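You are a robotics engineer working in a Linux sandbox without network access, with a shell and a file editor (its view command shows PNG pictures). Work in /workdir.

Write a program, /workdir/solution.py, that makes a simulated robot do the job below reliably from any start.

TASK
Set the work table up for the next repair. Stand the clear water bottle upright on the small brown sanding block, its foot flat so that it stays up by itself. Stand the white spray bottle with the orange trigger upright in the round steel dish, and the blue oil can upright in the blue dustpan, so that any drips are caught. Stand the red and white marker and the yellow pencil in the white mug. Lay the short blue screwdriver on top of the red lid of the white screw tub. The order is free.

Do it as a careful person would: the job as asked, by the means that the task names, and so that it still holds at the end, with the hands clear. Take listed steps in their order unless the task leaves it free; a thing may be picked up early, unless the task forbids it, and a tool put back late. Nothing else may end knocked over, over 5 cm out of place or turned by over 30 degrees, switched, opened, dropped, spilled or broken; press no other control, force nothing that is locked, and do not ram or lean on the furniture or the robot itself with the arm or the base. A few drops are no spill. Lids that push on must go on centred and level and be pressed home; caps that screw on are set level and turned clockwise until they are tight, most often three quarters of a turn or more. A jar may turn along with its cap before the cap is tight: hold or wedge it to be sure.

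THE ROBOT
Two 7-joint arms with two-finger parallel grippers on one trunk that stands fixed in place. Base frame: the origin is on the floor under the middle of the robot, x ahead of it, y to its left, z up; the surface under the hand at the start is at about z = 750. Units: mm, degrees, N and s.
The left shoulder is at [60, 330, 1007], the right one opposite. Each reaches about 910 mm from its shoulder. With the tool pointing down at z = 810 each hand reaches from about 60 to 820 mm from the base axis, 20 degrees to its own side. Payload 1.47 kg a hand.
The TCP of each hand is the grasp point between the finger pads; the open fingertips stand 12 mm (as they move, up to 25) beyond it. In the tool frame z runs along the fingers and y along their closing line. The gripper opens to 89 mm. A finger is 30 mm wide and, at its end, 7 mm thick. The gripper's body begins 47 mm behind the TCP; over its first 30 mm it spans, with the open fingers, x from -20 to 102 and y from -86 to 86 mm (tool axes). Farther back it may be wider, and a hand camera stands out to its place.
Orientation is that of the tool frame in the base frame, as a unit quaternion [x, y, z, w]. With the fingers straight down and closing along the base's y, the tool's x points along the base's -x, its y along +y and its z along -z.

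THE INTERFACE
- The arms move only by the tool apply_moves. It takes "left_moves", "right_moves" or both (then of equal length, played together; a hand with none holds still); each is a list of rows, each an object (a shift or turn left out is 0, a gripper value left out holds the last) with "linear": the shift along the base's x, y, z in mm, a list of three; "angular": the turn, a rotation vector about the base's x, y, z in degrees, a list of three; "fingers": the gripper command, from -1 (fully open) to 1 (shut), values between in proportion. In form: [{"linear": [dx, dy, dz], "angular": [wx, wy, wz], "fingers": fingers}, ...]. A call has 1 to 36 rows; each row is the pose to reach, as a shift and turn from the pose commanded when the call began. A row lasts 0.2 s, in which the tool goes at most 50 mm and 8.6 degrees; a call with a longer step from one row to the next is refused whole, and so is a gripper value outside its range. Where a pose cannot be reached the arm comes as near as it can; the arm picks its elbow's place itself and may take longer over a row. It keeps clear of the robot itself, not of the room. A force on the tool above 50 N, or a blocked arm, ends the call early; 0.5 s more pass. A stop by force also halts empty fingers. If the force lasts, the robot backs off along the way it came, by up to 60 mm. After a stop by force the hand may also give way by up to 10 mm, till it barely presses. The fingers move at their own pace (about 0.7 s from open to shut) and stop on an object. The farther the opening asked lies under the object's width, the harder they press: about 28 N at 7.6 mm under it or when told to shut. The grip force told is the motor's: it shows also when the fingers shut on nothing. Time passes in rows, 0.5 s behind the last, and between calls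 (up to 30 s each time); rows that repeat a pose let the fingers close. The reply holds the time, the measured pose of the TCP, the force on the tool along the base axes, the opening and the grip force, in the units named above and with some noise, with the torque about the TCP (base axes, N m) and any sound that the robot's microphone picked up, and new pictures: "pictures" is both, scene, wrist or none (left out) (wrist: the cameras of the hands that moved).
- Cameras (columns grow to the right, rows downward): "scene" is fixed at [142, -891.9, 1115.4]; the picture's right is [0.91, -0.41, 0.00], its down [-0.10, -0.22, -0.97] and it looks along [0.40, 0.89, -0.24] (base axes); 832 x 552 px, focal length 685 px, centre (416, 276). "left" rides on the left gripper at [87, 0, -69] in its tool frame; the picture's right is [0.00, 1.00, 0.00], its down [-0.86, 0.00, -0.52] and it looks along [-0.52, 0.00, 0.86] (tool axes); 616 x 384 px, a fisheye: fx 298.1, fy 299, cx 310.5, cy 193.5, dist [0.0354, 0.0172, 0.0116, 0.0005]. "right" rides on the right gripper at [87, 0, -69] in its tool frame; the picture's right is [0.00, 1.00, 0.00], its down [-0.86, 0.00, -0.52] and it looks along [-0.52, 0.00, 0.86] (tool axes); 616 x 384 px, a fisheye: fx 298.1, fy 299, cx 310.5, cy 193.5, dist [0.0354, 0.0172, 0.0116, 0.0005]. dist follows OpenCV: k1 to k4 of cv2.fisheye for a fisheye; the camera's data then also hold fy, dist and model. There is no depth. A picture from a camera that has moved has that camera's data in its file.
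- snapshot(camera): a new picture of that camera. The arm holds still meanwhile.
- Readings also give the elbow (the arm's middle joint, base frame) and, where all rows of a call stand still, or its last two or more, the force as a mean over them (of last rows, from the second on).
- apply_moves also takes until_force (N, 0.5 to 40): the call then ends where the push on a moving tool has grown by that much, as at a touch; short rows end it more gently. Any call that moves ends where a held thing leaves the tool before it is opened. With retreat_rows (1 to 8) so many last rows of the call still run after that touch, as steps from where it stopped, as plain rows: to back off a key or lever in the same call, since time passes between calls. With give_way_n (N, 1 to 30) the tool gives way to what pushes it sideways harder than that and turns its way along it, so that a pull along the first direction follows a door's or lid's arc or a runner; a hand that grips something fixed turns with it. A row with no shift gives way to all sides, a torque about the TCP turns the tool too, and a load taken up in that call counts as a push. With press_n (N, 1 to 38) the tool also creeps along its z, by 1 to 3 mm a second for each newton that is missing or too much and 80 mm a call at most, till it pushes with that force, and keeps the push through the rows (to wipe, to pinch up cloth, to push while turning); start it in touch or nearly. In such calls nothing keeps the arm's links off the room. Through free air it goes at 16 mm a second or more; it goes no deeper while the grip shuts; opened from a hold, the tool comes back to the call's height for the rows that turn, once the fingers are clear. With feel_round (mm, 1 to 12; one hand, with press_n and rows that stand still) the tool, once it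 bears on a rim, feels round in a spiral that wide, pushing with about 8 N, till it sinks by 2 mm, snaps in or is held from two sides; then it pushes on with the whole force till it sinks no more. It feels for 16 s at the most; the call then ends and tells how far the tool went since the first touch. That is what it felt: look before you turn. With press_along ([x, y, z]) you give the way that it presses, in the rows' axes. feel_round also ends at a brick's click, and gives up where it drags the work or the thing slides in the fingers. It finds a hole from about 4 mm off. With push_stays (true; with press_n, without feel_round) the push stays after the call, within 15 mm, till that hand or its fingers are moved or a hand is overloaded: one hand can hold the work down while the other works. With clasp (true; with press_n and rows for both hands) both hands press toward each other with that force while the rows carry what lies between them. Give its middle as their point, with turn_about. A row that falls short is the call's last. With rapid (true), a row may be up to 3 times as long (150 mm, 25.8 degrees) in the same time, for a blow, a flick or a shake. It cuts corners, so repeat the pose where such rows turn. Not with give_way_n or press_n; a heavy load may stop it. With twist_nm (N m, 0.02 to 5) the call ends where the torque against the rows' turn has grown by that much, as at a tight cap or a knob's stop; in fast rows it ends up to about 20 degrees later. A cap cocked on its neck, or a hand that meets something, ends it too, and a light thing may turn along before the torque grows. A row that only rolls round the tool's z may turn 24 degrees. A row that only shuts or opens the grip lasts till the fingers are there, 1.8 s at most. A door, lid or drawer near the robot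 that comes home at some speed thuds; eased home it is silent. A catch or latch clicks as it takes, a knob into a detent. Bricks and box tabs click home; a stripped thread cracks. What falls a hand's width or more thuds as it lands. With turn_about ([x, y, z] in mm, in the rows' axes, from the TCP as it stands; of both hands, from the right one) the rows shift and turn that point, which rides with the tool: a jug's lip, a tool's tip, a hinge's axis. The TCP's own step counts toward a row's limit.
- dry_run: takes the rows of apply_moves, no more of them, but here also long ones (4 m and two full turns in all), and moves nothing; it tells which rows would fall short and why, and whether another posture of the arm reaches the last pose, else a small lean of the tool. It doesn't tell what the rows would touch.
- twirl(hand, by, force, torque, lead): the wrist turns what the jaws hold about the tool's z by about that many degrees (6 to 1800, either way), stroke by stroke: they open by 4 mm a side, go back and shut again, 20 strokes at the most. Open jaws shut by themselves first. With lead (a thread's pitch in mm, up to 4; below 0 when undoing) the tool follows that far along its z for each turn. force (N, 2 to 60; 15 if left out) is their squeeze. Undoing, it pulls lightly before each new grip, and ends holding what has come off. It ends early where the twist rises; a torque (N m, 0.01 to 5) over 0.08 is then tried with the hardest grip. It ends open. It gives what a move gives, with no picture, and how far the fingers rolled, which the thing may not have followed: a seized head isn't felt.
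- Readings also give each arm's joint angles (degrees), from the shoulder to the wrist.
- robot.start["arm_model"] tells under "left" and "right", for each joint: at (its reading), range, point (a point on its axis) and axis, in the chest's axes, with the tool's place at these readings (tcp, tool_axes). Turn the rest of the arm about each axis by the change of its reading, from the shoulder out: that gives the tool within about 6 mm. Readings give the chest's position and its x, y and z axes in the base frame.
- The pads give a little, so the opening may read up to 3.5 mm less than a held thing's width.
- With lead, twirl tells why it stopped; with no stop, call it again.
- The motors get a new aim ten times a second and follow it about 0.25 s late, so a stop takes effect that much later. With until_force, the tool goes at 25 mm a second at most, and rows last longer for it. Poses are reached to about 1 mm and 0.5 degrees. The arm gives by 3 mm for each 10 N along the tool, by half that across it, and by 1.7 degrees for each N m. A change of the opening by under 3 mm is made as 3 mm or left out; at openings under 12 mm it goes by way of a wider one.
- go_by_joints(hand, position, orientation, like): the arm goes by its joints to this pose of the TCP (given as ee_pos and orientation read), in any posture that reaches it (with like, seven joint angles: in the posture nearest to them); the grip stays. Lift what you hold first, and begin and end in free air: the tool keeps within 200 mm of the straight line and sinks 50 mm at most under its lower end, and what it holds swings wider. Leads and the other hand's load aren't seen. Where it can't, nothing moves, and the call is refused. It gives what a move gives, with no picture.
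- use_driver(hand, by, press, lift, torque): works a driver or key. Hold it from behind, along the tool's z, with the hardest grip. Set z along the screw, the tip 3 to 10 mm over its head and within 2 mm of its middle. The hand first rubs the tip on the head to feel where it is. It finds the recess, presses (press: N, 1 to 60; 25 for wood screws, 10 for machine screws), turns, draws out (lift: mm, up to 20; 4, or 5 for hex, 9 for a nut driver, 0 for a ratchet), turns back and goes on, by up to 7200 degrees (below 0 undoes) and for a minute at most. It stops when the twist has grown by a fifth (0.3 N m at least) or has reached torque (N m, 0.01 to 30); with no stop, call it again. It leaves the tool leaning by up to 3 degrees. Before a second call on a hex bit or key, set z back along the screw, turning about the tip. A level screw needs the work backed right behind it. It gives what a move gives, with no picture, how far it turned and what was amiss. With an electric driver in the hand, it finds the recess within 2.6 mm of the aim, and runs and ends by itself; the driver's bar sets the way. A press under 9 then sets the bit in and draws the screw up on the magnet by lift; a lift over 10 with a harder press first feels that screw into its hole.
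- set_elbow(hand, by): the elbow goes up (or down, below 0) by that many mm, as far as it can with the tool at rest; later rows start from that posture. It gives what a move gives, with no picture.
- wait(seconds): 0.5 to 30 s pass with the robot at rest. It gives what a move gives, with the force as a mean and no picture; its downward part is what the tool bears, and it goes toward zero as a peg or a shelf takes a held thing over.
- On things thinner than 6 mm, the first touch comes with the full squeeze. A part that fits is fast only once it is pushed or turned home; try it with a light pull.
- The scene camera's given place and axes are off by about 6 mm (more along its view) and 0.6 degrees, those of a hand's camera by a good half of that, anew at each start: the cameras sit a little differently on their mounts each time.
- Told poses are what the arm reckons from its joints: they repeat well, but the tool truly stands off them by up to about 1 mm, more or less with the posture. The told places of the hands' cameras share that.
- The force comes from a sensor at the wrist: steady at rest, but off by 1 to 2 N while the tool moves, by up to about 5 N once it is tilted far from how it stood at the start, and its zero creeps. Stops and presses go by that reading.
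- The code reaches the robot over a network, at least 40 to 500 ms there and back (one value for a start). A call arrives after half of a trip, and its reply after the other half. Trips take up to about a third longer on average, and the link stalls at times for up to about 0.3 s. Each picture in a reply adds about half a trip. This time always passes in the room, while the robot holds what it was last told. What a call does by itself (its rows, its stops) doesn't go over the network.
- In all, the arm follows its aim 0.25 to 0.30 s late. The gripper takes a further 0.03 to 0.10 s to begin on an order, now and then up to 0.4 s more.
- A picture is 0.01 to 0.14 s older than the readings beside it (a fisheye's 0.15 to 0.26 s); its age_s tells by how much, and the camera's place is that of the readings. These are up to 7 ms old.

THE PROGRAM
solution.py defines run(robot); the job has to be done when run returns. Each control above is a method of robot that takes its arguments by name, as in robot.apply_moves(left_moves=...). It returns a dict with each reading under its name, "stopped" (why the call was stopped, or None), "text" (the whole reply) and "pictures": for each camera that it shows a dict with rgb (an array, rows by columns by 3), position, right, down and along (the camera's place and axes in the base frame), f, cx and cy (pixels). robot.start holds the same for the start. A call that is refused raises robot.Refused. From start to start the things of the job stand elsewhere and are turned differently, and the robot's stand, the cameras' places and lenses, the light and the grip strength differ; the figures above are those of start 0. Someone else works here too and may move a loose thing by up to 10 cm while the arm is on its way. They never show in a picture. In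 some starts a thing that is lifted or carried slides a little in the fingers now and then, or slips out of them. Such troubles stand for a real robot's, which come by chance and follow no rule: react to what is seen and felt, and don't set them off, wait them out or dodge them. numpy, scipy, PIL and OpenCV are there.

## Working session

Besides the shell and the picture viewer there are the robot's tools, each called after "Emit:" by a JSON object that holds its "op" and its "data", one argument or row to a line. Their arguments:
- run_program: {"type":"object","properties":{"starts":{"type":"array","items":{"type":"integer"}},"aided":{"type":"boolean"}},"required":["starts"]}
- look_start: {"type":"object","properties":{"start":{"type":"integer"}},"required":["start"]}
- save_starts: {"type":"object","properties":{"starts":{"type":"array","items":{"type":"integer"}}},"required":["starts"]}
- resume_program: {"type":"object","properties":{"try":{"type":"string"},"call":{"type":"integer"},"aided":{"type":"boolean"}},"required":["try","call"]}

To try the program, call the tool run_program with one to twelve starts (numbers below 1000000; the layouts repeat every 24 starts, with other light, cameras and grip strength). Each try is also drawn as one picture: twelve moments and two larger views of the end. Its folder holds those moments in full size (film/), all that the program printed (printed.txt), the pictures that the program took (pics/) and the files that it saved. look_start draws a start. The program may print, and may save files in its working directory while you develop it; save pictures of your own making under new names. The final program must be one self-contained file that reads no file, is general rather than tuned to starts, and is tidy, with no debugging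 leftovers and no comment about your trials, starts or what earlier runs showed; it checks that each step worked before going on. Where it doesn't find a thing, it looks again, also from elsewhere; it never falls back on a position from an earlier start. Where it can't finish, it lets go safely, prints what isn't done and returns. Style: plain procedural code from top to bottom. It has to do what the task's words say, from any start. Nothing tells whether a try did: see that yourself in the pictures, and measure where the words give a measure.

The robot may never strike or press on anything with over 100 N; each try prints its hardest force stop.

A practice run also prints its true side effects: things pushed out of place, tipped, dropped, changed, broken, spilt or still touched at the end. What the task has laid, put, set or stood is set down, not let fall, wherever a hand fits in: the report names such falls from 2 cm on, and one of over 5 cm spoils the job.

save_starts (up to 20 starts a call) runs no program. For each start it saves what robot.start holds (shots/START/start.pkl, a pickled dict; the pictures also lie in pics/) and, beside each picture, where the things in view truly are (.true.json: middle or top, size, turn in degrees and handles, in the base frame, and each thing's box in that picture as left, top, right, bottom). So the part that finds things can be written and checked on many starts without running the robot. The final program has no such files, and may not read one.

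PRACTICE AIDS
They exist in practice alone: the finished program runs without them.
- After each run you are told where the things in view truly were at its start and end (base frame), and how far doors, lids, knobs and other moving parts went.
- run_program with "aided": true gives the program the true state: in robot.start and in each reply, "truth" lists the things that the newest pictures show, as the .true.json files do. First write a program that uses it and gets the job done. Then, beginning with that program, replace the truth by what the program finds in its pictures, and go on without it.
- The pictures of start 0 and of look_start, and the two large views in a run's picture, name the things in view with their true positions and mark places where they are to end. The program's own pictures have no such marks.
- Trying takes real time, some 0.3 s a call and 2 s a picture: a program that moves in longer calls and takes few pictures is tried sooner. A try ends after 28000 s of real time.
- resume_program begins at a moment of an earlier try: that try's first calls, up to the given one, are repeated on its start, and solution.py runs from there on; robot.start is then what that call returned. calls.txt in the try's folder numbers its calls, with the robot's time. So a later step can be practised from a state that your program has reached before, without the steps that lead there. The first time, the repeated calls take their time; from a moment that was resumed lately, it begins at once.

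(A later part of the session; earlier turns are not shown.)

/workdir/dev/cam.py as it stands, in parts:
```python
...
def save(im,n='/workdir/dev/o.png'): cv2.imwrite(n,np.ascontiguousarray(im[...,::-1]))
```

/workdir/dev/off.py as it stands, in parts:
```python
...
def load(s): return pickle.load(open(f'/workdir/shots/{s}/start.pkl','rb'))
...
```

```bash
cd /workdir; sed -n 931,1391p solution.py
```

```text
    if name in HALF_LENGTH:
        centred = shift(-HALF_LENGTH[name], 0, -WIDTH[name] / 2)
        ways = [(goal @ yaw @ shift(-lean, aside) @ turn("y", 90 + lean) @ centred @ turn("z", end),
                 abs(lean - 16) / 8 + abs(aside) / 12)
                for yaw in yaws for lean in (8, 16) for end in (0, 180)
                for aside in ((0,) if name == "marker" else (-16, 0, 16))]
    elif name == "can":
        # Turned across the pan, the can has its spout over the pan's floor too.
        ways = [(goal @ shift(-11) @ turn("z", across + skew) @ shift(30), abs(skew) / 30)
                for across in (-90, 90) for skew in range(-50, 51, 10)]
    elif name == "screwdriver":
        ways = [(goal @ yaw @ shift(-8), 0) for yaw in yaws]
    else:
        ways = [(goal @ yaw, 0) for yaw in yaws]
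    return np.array([way for way, _ in ways]), np.array([cost for _, cost in ways], float)


def way_out(name, tools, at_goal):
    """The offset from a pose that grips a thing to the pose from which the open hand comes and to which it leaves."""
    if name in UPRIGHT:
        return -70 * tools[..., :3, 2]
    if name in HALF_LENGTH and at_goal:
        return 40 * UP - 50 * tools[..., :3, 2]
    return 60 * UP - 25 * tools[..., :3, 2]


def lift_stops(hand, name, grip, tool):
    """Where the hand goes to lift a thing a little; a pen that lies under or against something is drawn aside first."""
    if name not in HALF_LENGTH or on_end(name, state["things"][name]):
        return [moved(tool, (110 if name in HALF_LENGTH else 25 if name in UPRIGHT else 35) * UP)]
    tree = obstacles(hand, without=(name,))
    asides = np.vstack([0 * UP, lathe((4, 20), (4, 45), (4, 80))])
    drawn = moved([tool] * len(asides), asides)
    gaps = np.minimum(load_clearance(np.linspace(tool[None], drawn, 8), name, grip, tree), 8).mean(0)
    gaps += np.minimum(load_clearance(np.linspace(drawn, moved(drawn, 70 * UP), 8), name, grip, tree), 8).min(0)
    best = np.argmax(gaps - np.linalg.norm(asides, axis=1) / 20)
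    return [drawn[best], moved(drawn[best], 35 * UP)] if best else [moved(tool, 35 * UP)]


def hover_height(name, pose):
    """How far above its place a thing is held before it is lowered."""
    return 125 if on_end(name, pose) else 50 if name == "spray" else 30


def rate(hand, tools, offsets, opening, tree):
    """Postures for poses of the tool, and a cost that is infinite unless the arm can go from them along the offsets."""
    joints, good = inverse(hand, tools)
    costs = np.full(len(tools), np.inf)
    above_table = apply(tools, hand_balls(opening)[:, :3])[..., 2].min(-1) > TABLE + 2
    good = np.flatnonzero(good & above_table & (leeway(hand, joints) > 8))
    if not len(good):
        return joints, costs
    room, free = clearance(hand, joints[good], opening, tree), leeway(hand, joints[good])
    for offset in offsets:
        path = joints[good]
        for share in (1 / 3, 2 / 3, 1):
            path, arrived = track(hand, path, moved(tools, share * offset)[good], 4)
            room = np.minimum(room, clearance(hand, path, opening, tree))
            free = np.minimum(free, np.where(arrived, leeway(hand, path), 0))
    wrist = np.maximum(0, 20 - np.abs(joints[good, 5])) / 3 + np.maximum(0, np.abs(joints[good, 4]) - 70) / 20
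    cost = np.maximum(0, 30 - room) / 5 + np.maximum(0, 12 - room) + np.maximum(0, 28 - free) / 3 + wrist
    costs[good] = np.where((room > 1.5) & (free > 8), cost, np.inf)
    return joints, costs


def load_clearance(tools, name, grip, tree):
    """The least gap between the obstacles and a held thing or the hand that holds it."""
    load = np.pad(apply(np.linalg.inv(grip), state["hulls"][name]), ((0, 0), (0, 1)))
    balls = np.vstack([hand_balls(WIDTH[name]), load])
    return (distance(tree, apply(tools, balls[:, :3]), 75) - balls[:, 3]).min(-1)


def low_paths(name, grip, start, target, yaw, tree):
    """Straight and bent paths on which a held thing turns by yaw and rises no more than it must, and their costs."""
    way, tilt = (target - start)[:3, 3], turn_between(start, turn("z", -yaw) @ target)
    length = max(np.linalg.norm(way[:2]), 1)
    steps = np.arange(2 * int(max(length / 28, np.linalg.norm([yaw, *tilt]) / 9, 4)) + 3)
    shares = (1 - np.cos(np.pi * steps / steps[-1])) / 2
    level = np.array([turn("z", share * yaw) @ nudge(start, np.append([0, 0, 0], share * tilt), np.zeros(3))
                      for share in shares])
    level[:, :3, 3] = start[:3, 3] + shares[:, None] * way
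    lowest = apply(level @ np.linalg.inv(grip), state["hulls"][name])[..., 2].min(-1) - TABLE
    level[:, 2, 3] -= lowest
    ends = load_clearance(np.array([start, target]), name, grip, tree) - 2
    wanted = np.clip(np.minimum(ends[0] + shares * length / 4, ends[1] + (1 - shares) * length / 4), 10, 20)
    ladder, paths, costs = np.arange(30, 270, 18), [], []
    for bend in (0, -0.15, 0.15, -0.3, 0.3, -0.5, 0.5):
        path = moved(level, bend * np.sin(np.pi * shares)[:, None] * np.cross(way, UP))
        if path[:, 0, 3].max() > level[:, 0, 3].max() + 40 or path[:, 0, 3].min() < min(level[:, 0, 3].min(), 420):
            continue
        rungs = np.array([moved(path[::2], height * UP) for height in ladder])
        needs = ladder[(load_clearance(rungs, name, grip, tree) > wanted[::2]).argmax(0)].astype(float)
        needs[[0, -1]] = np.maximum(needs[[0, -1]], lowest[[0, -1]])
        needs = np.minimum(np.maximum.accumulate(needs), np.maximum.accumulate(needs[::-1])[::-1])
        ramps = (needs - 14 * np.maximum(np.abs(steps[:, None] - steps[::2]) - 2, 0)).max(1)
        for floor in (0, 90, 170):
            heights = ndimage.gaussian_filter1d(np.maximum(ramps, floor), 1)
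            paths.append(moved(path, heights[:, None] * UP))
            costs.append(heights.mean() + heights.max() / 2 + abs(bend) * length / 8)
    return np.array(paths), np.array(costs), wanted


def carry_path(hand, name, grip, joints, place, place_joints):
    """The lowest path on which the arm can carry a thing to just above its place, or None."""
    start, target = forward(hand, joints)[0], moved(place @ grip, hover_height(name, place) * UP)
    tree = obstacles(hand, without=(name,))
    sweep = [*forward(hand, np.linspace(joints, place_joints, 20))[0], target]
    yaw = np.diff(np.unwrap([heading(tool) for tool in sweep], period=360)).sum()
    paths, costs, wanted = low_paths(name, grip, start, target, yaw, tree)
    rows = np.concatenate([np.linspace(start[None], paths[:, 0], 7), np.swapaxes(paths, 0, 1),
                           np.linspace(paths[:, -1], target[None], 7)])
    postures, good = [np.tile(joints, (len(paths), 1))], True
    for poses in [*rows, *np.linspace(target, place @ grip, 4)]:
        posture, arrived = track(hand, postures[-1], poses, 4)
        good = good & arrived & (np.abs(posture - postures[-1]).max(-1) < 20) & (leeway(hand, posture) > 6)
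        postures.append(posture)
    gaps = np.minimum(clearance(hand, np.array(postures[1:len(rows) + 1]), WIDTH[name], tree),
                      load_clearance(rows, name, grip, tree))
    upright_legs = np.clip(gaps[[0, -1], 0] - 8, 1, 14)
    good &= (gaps > np.pad(wanted - 6, 7, constant_values=upright_legs)[:, None]).all(0)
    if not good.any():
        return None
    path = paths[np.where(good, costs, np.inf).argmin()]
    return np.concatenate([line(start, path[0], 20), path[1:], line(path[-1], target, 20)])


def pick_costs(hand, name, tools):
    """Postures, costs and openings for taking hold of a thing; in a tight spot the fingers open less."""
    tree, out = obstacles(hand, without=(name,)), way_out(name, tools, at_goal=False)
    postures, wide = rate(hand, tools, [out], open_for(name), tree)
    narrow = rate(hand, tools, [out], open_for(name) - 16, tree)[1] + 4
    return postures, np.minimum(wide, narrow), open_for(name) - 16 * (narrow < wide)


def place_costs(hand, name, ways, targets):
    """Postures and costs, by grip and target pose, for setting a thing down."""
    poses, costs = targets
    tools, hover = poses[None] @ ways[:, None], hover_height(name, poses[0])
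    costs = np.where((tools[..., 2, 2] < -0.35) & (tools[..., 2, 3] >= poses[:, 2, 3]), costs, np.inf)
    tree = obstacles(hand, without=(name, GOALS[name]))
    room = np.min([distance(tree, apply(moved(poses, rise * UP), state["hulls"][name])).min(-1)
                   for rise in np.arange(0, hover, 20)], 0)
    costs = costs + np.maximum(0, 20 - room) / 3 + np.maximum(0, 8 - room)
    usable = np.isfinite(costs)
    postures = np.zeros((*costs.shape, 7))
    if usable.any():
        tree = tree if name == "screwdriver" else obstacles(hand, without=(name,))
        offsets = [hover * UP, way_out(name, tools[usable], at_goal=True)]
        postures[usable], more = rate(hand, tools[usable], offsets, open_for(name), tree)
        costs[usable] += more
    return postures, costs


def plan(name, targets):
    """The best hand, grip and posture with which to take a thing to one of the target poses, or None."""
    options = []
    ways, costs = grips(name, state["things"][name])
    for hand in HANDS:
        starts, more, _ = pick_costs(hand, name, state["things"][name] @ ways)
        usable = [i for i in np.argsort(costs + more)[:16] if np.isfinite(more[i])]
        if not usable:
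            continue
        ends, totals = place_costs(hand, name, ways[usable], targets)
        totals += (costs + more)[usable, None] + np.abs(ends - starts[usable, None]).sum(-1) / 80
        options += [(totals[k, j], hand, ways[i], starts[i], targets[0][j], ends[k, j])
                    for k, i in enumerate(usable) for j in np.argsort(totals[k])[:2] if np.isfinite(totals[k, j])]
    for cost, hand, grip, posture, pose, end in sorted(options, key=lambda option: option[0])[:10]:
        lifted = track(hand, posture, lift_stops(hand, name, grip, state["things"][name] @ grip)[-1], 6)[0]
        if carry_path(hand, name, grip, lifted, pose, end) is not None:
            return {"cost": cost, "hand": hand, "grip": grip, "posture": posture, "pose": pose, "end": end}
    return None


def free_places(name):
    """Free places amid the things on the table, with costs that favour the near and the roomy ones."""
    front = np.sort([pose[0, 3] for pose in state["things"].values()])[1]
    poses = np.array([shift(x, y, TABLE) @ turn("z", yaw) for x in front + np.arange(50, 200, 35)
                      for y in range(-160, 241, 40) for yaw in range(0, 360, 30)])
    room = distance(obstacles("left", without=(name,)), apply(poses, state["hulls"][name])).min(-1)
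    costs = np.maximum(0, 70 - room) / 6 + np.linalg.norm((poses - state["things"][name])[:, :2, 3], axis=1) / 100
    costs[room < 20] = np.inf
    best = np.argsort(costs)[:120]
    return poses[best], costs[best]


def relay_poses(name):
    """Free places from which a thing can be taken to its goal with a fresh grip, and their costs."""
    poses, costs = free_places(name)
    onward = np.full(len(poses), np.inf)
    ways, own = grips(name, poses[0])
    for hand in HANDS:
        ending = own + place_costs(hand, name, ways, goal_poses(name))[1].min(1)
        for i in np.argsort(ending)[:6]:
            onward = np.minimum(onward, ending[i] + pick_costs(hand, name, poses @ ways[i])[1])
    best = np.argsort(costs + onward)[:40]
    return poses[best], (costs + onward)[best]


def plan_from(name, pose):
    """The plan that would take a thing to its goal if it stood in this pose."""
    now, state["things"][name] = state["things"][name], pose
    way = plan(name, goal_poses(name))
    state["things"][name] = now
    return way


def plan_step(name):
    """A plan that takes a thing to its goal or, if that is hard, to a place on the table that makes it easy."""
    direct = plan(name, goal_poses(name))
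    if direct and direct["cost"] < 25:
        return direct
    poses, costs = relay_poses(name)
    for _ in range(5):
        first = plan(name, (poses, costs)) if len(poses) else None
        if first is None:
            break
        second = plan_from(name, first["pose"])
        if second and (direct is None or max(first["cost"], second["cost"]) + 8 < direct["cost"]):
            return dict(first, relay=(poses, costs + 10 * (np.abs(poses - first["pose"]).max((1, 2)) > 0)))
        others = np.abs(poses - first["pose"])[:, :2].dot([60, 0, 0, 1]).max(1) > 45
        poses, costs = poses[others], costs[others]
    return direct


# ---------------------------------------------------------------- the steps

def in_place(name):
    return not state["lost"] & {name, GOALS[name]} and rests_at_goal(name, state["things"][name])


def holds_well():
    """Whether the fingers stand as far apart as the held thing is wide."""
    hand, name, _ = state["held"]
    return abs(reading(hand, "opening") - WIDTH[name] + 1) < (3.5 if name == "pencil" else 6)


def check_hold():
    if not holds_well():
        hand, name, _ = state["held"]
        raise Trouble(f"the {name} is not in the {hand} hand (opening {reading(hand, 'opening')} mm)")


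def check_still(name, pose, limit):
    """Make sure that a thing is seen, and no farther than the limit from this pose."""
    if look(name) != "seen":
        state["lost"].add(name)
        raise Trouble(f"the {name} is not where it was")
    if differ(name, pose, state["things"][name]) > limit:
        raise Trouble(f"the {name} has been moved")


def take(name, way):
    """Grip a thing as planned and lift it a little."""
    hand, grip, planned = way["hand"], way["grip"], state["things"][name]
    out = way_out(name, planned @ grip, at_goal=False)
    set_fingers(hand, pick_costs(hand, name, (planned @ grip)[None])[2][0])
    travel(hand, track(hand, way["posture"], moved(planned @ grip, out), 8)[0])
    check_still(name, planned, 20)
    aim = state["things"][name]
    _, costs, openings = pick_costs(hand, name, (aim @ grip)[None])
    if np.isinf(costs[0]):
        raise Trouble(f"the way to the {name} is no longer clear")
    if abs(openings[0] - reading(hand, "opening")) > 5:
        set_fingers(hand, openings[0])
    glide(hand, moved(aim @ grip, out))
    try:
        if creep(hand, moved(aim @ grip, out / 8), 5):
            raise Trouble(f"the fingers met something on their way to the {name}")
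        check_still(name, aim, 8)
        tool = state["things"][name] @ grip
        if creep(hand, tool, 2) and np.linalg.norm((tool_of(hand) - tool)[:3, 3]) > 4:
            raise Trouble(f"the fingers met something beside the {name}")
    except Trouble:
        glide(hand, moved(tool_of(hand), out))
        raise
    set_fingers(hand, 0)
    state["held"] = hand, name, grip
    state["handled"].add(name)
    check_hold()
    for stop in lift_stops(hand, name, grip, tool_of(hand)):
        glide(hand, stop, pace=12)
    check_hold()
    look(name)
    if name in UPRIGHT and differ(name, tool_of(hand) @ np.linalg.inv(grip), held_pose()) > 14:
        lower_and_let_go()
        raise Trouble(f"the {name} slid in the fingers")


def bring(targets):
    """Carry the held thing to just above one of the target poses and return that pose."""
    hand, name, grip = state["held"]
    ends, costs = place_costs(hand, name, grip[None], targets)
    costs = costs[0] + np.abs(ends[0] - joints_of(hand)).sum(-1) / 80
    for i in [i for i in np.argsort(costs)[:8] if np.isfinite(costs[i])]:
        path = carry_path(hand, name, grip, joints_of(hand), targets[0][i], ends[0, i])
        if path is not None:
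            follow(hand, path)
            return targets[0][i]
    raise Trouble(f"the {hand} hand finds no way to set the {name} down")


def lower(pose):
    """Lower the held thing toward a pose until it touches, and tell whether it did."""
    hand, name, grip = state["held"]
    glide(hand, moved(pose @ grip, hover_height(name, pose) * UP))
    touched = creep(hand, moved(pose @ grip, 14 * UP), 5) or creep(hand, moved(pose @ grip, -14 * UP), 1.5)
    if touched and name in UPRIGHT:
        # A little further down, the surface takes the whole weight.
        glide(hand, moved(tool_of(hand), -1.5 * UP))
    check_hold()
    return touched


def let_go():
    """Open the hand, draw it back and see how the thing has settled."""
    hand, name, _ = state["held"]
    state["things"][name], state["held"] = held_pose(), None
    set_fingers(hand, open_for(name))
    state["lost"].add(name)
    glide(hand, moved(tool_of(hand), way_out(name, tool_of(hand), at_goal=True)))
    if look(name) != "seen":
        go_home(hand)
        if look(name) != "seen":
            return
    state["lost"].remove(name)


def lower_and_let_go():
    """Set whatever is left in the fingers down where it is, without letting it fall."""
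    hand = state["held"][0]
    if reading(hand, "opening") > 2:
        creep(hand, moved(tool_of(hand), (TABLE + 15 - tool_of(hand)[2, 3]) * UP), 3)
    let_go()


def set_aside(places):
    """Stand or lay the held thing on one of these places on the table."""
    pose = bring(places)
    check_hold()
    if not lower(pose):
        raise Trouble("the table was not felt")
    let_go()


def deliver():
    """Set the held thing down at its goal, following the goal if that has been moved."""
    hand, name, _ = state["held"]
    goal, tried = GOALS[name], []
    for _ in range(4):
        poses, costs = goal_poses(name)
        for pose in tried:
            costs = costs + [20 * (differ(name, pose, other) < 25) for other in poses]
        before = state["things"][goal]
        pose = bring((poses, costs))
        check_hold()
        if look(goal) == "missing":
            break
        if differ(goal, before, state["things"][goal]) > 10:
            continue
        touched = lower(state["things"][goal] @ np.linalg.inv(before) @ pose)
        shown = look(goal)
        if touched and shown != "missing" and rests_at_goal(name, held_pose()):
            state["fallen"].discard(name)
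            return let_go()
        glide(hand, moved(tool_of(hand), hover_height(name, pose) * UP))
        tried.append(pose)
    state["lost"].add(goal)
    raise Trouble(f"the {name} could not be set down at the {goal}")


def recover():
    """After trouble, free the hand of what it may still hold without letting that fall."""
    try:
        if state["held"] and holds_well():
            set_aside(free_places(state["held"][1]))
    except Trouble as trouble:
        print(f"Trouble: {trouble}.")
    if state["held"]:
        state["fallen"].add(state["held"][1])
        lower_and_let_go()


def work_on(name):
    """Take one step with a thing, and tell how much of a setback it has met."""
    if state["lost"] & {name, GOALS[name]}:
        search()
        if state["lost"] & {name, GOALS[name]}:
            return 6
        if name not in undone():
            return 0.5
    way = plan_step(name)
    if way is None:
        state["lost"].add(name)
        return 2
    go_home(other_hand(way["hand"]))
    take(name, way)
    if "relay" in way:
        set_aside(way["relay"])
    else:
        deliver()
    return 0.5


def undone():
    """The things that are not at their goals, or have fallen there; a pen that has slipped into the mug may stay."""
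    return [name for name in GOALS if name in state["fallen"] - set(HALF_LENGTH) or not in_place(name)]


def inspect():
    """Draw both hands back and check that every thing still rests at its goal."""
    for hand in HANDS:
        go_home(hand)
    views = snap(*HANDS)
    for name in [*dict.fromkeys(GOALS.values()), *GOALS]:
        if name in state["things"] and review(views, name, False) != "seen":
            state["lost"].add(name)
    if state["lost"] - {"fan"}:
        search()


def prepare(robot):
    state.clear()
    state.update(robot=robot, reply=dict(robot.start), things={}, held=None,
                 lost=set(SHAPES), handled=set(), fallen=set(),
                 arms={hand: arm_model(robot.start, hand) for hand in HANDS},
                 mounts={hand: np.eye(4) for hand in HANDS},
                 skins={name: skin(name, 6) for name in SHAPES},
                 hulls={name: skin(name, 18 if name in UPRIGHT else 10) for name in GOALS})
    state["home"] = {hand: inverse(hand, watch_pose(hand)[None])[0][0] for hand in HANDS}
    prepare_shapes()


def attempt(step, *arguments):
    """Take a step and return its result, or None after trouble."""
    try:
        return step(*arguments)
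    except Trouble as trouble:
        print(f"Trouble: {trouble}.")
        return None


def run(robot):
    """Survey the table, take each thing to its goal, and go over the work until it holds or nothing more helps."""
    prepare(robot)
    for hand in HANDS:
        attempt(glide, hand, moved(tool_of(hand), max(0, 1110 - tool_of(hand)[2, 3]) * UP))
    attempt(search)
    setbacks = dict.fromkeys(GOALS, 0.0)
    for _ in range(3):
        while todo := [name for name in undone() if setbacks[name] < 10]:
            name = min(todo, key=lambda name: setbacks[name] // 2)
            setback = attempt(work_on, name)
            setbacks[name] += 1 if setback is None else setback
            attempt(recover)
        attempt(inspect)
        if all(setbacks[name] >= 10 for name in undone()):
            break
    for name in undone():
        print(f"Not done: the {name} is not known to be at the {GOALS[name]}.")
    if not undone():
        print("Done: all six things were seen in their places.")
```

```bash
cd /workdir; python - <<'E'
from PIL import Image, ImageDraw
import os, json, numpy as np
for r in ['017_start227','017_start224','016_start218']:
    d=f'runs/{r}/pics/'
    keep=[]
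    for n in sorted(os.listdir(d)):
        if n.endswith('.json') and 'scene' not in n:
            j=json.load(open(d+n))
            if j['position'][2]<1130: keep.append(n[:-5])
    W,H=205,128
    C=9
    im=Image.new('RGB',(W*C,H*((len(keep)+C-1)//C)))
    for i,n in enumerate(keep):
        p=Image.open(d+n+'.png').convert('RGB').resize((W,H))
        ImageDraw.Draw(p).text((3,3),n,fill=(255,255,0))
        im.paste(p,((i%C)*W,(i//C)*H))
    im.save(f'/tmp/seq_{r}.png'); print(r,len(keep),im.size)
E
```

```text
017_start227 40 (1845, 640)
017_start224 49 (1845, 768)
016_start218 42 (1845, 640)
```

View /tmp/seq_017_start227.png

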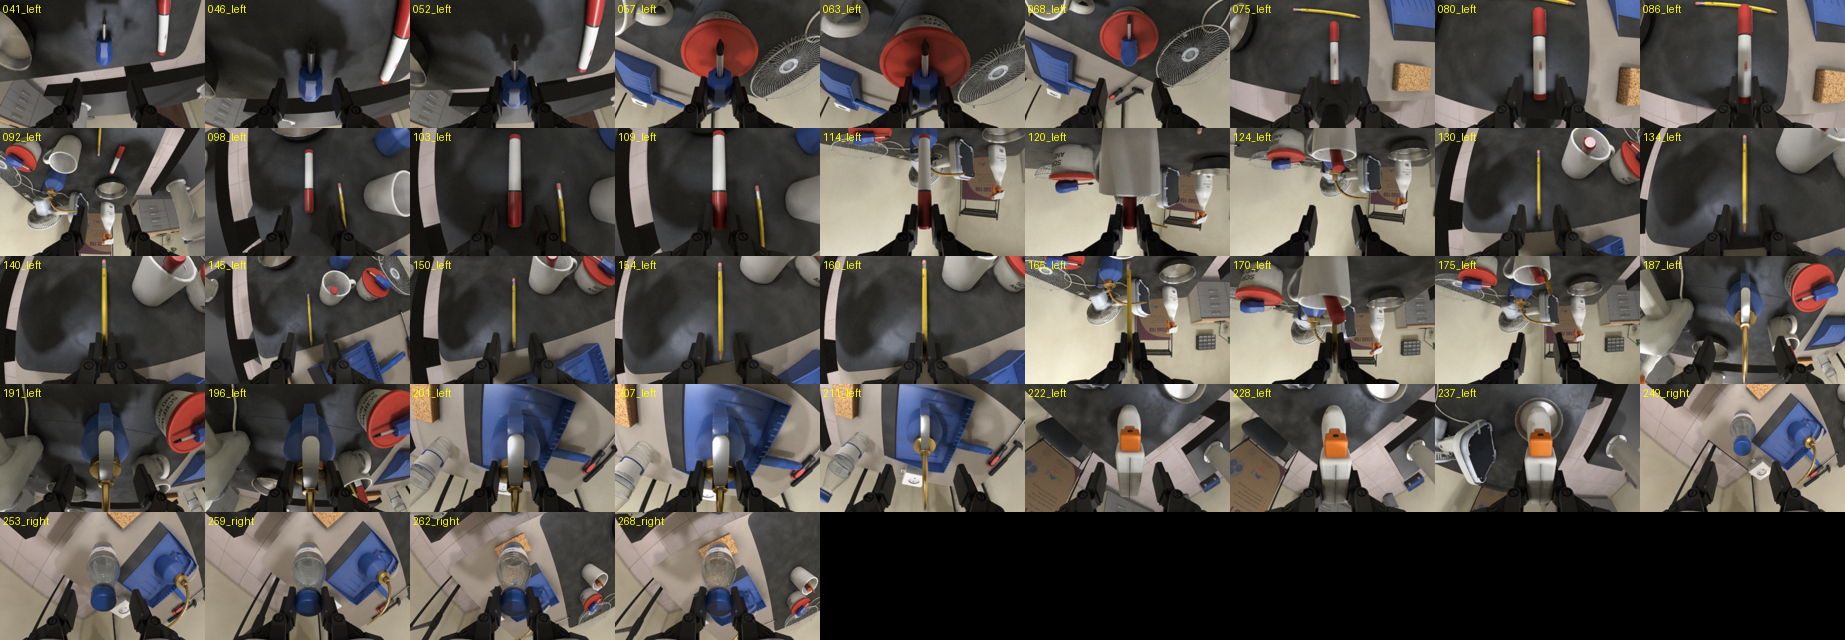

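View /tmp/seq_017_start224.png

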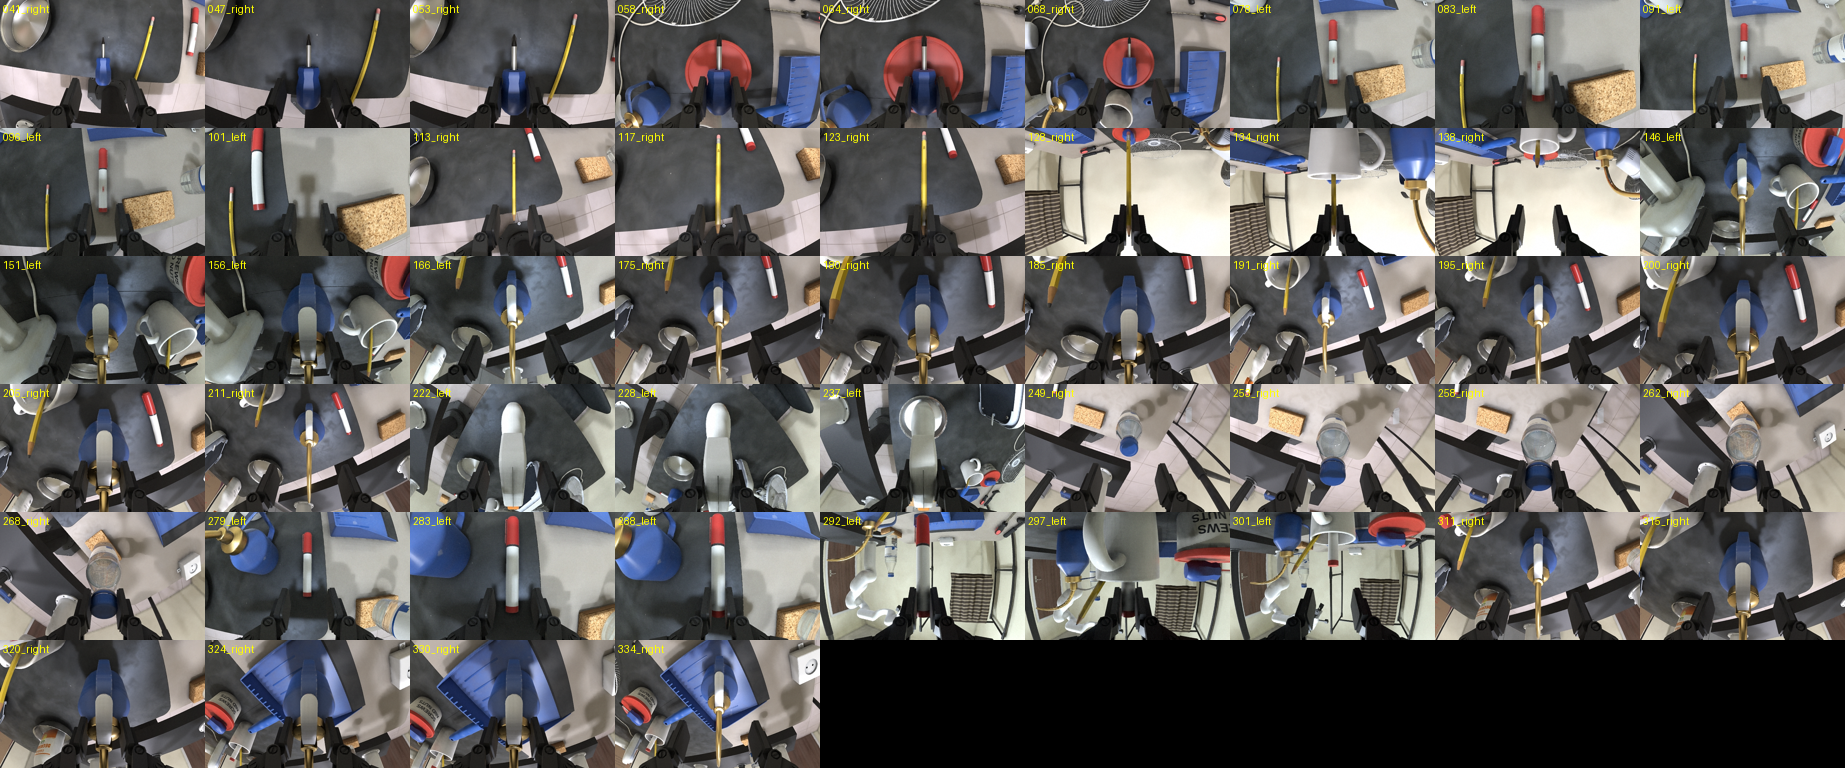

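View /tmp/seq_016_start218.png

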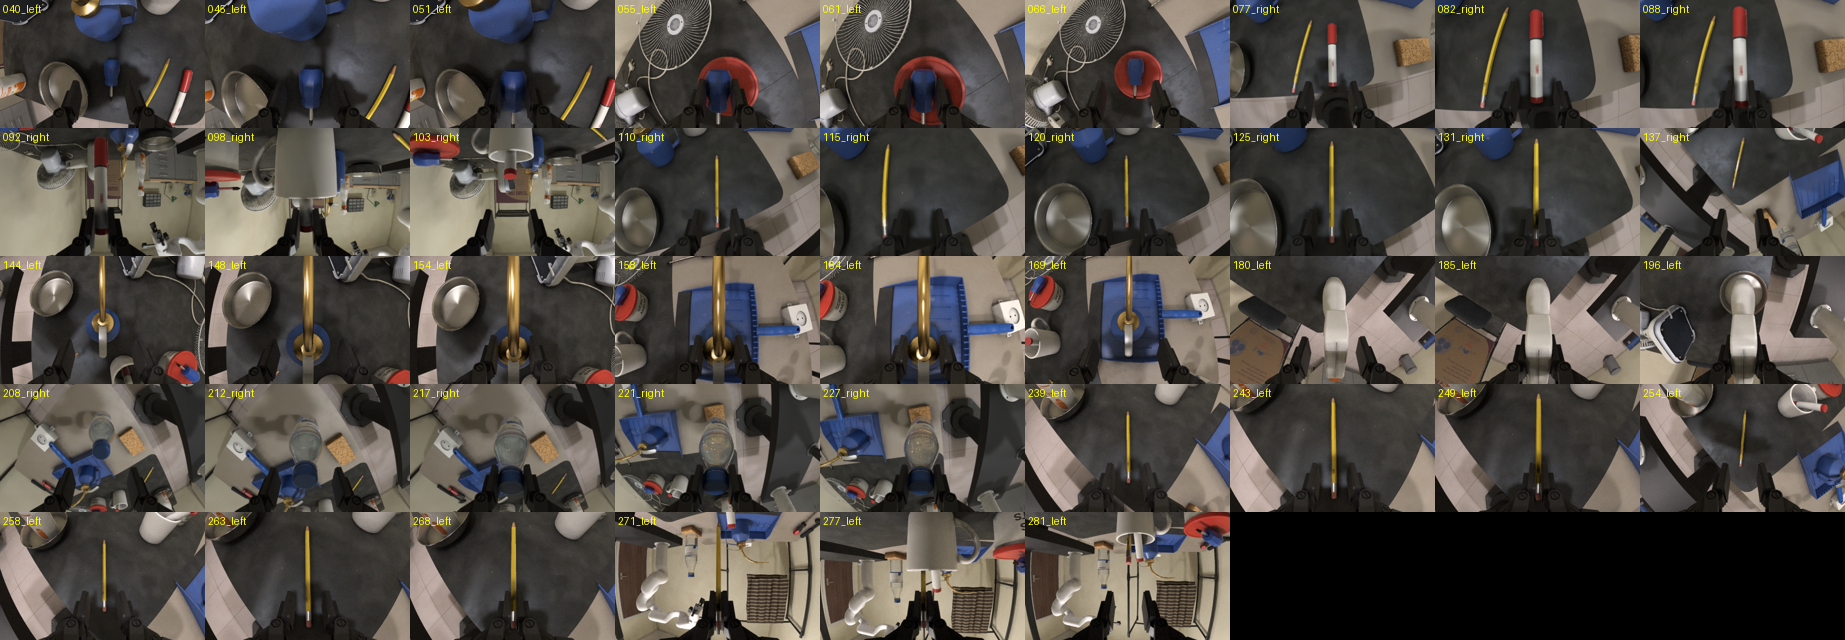

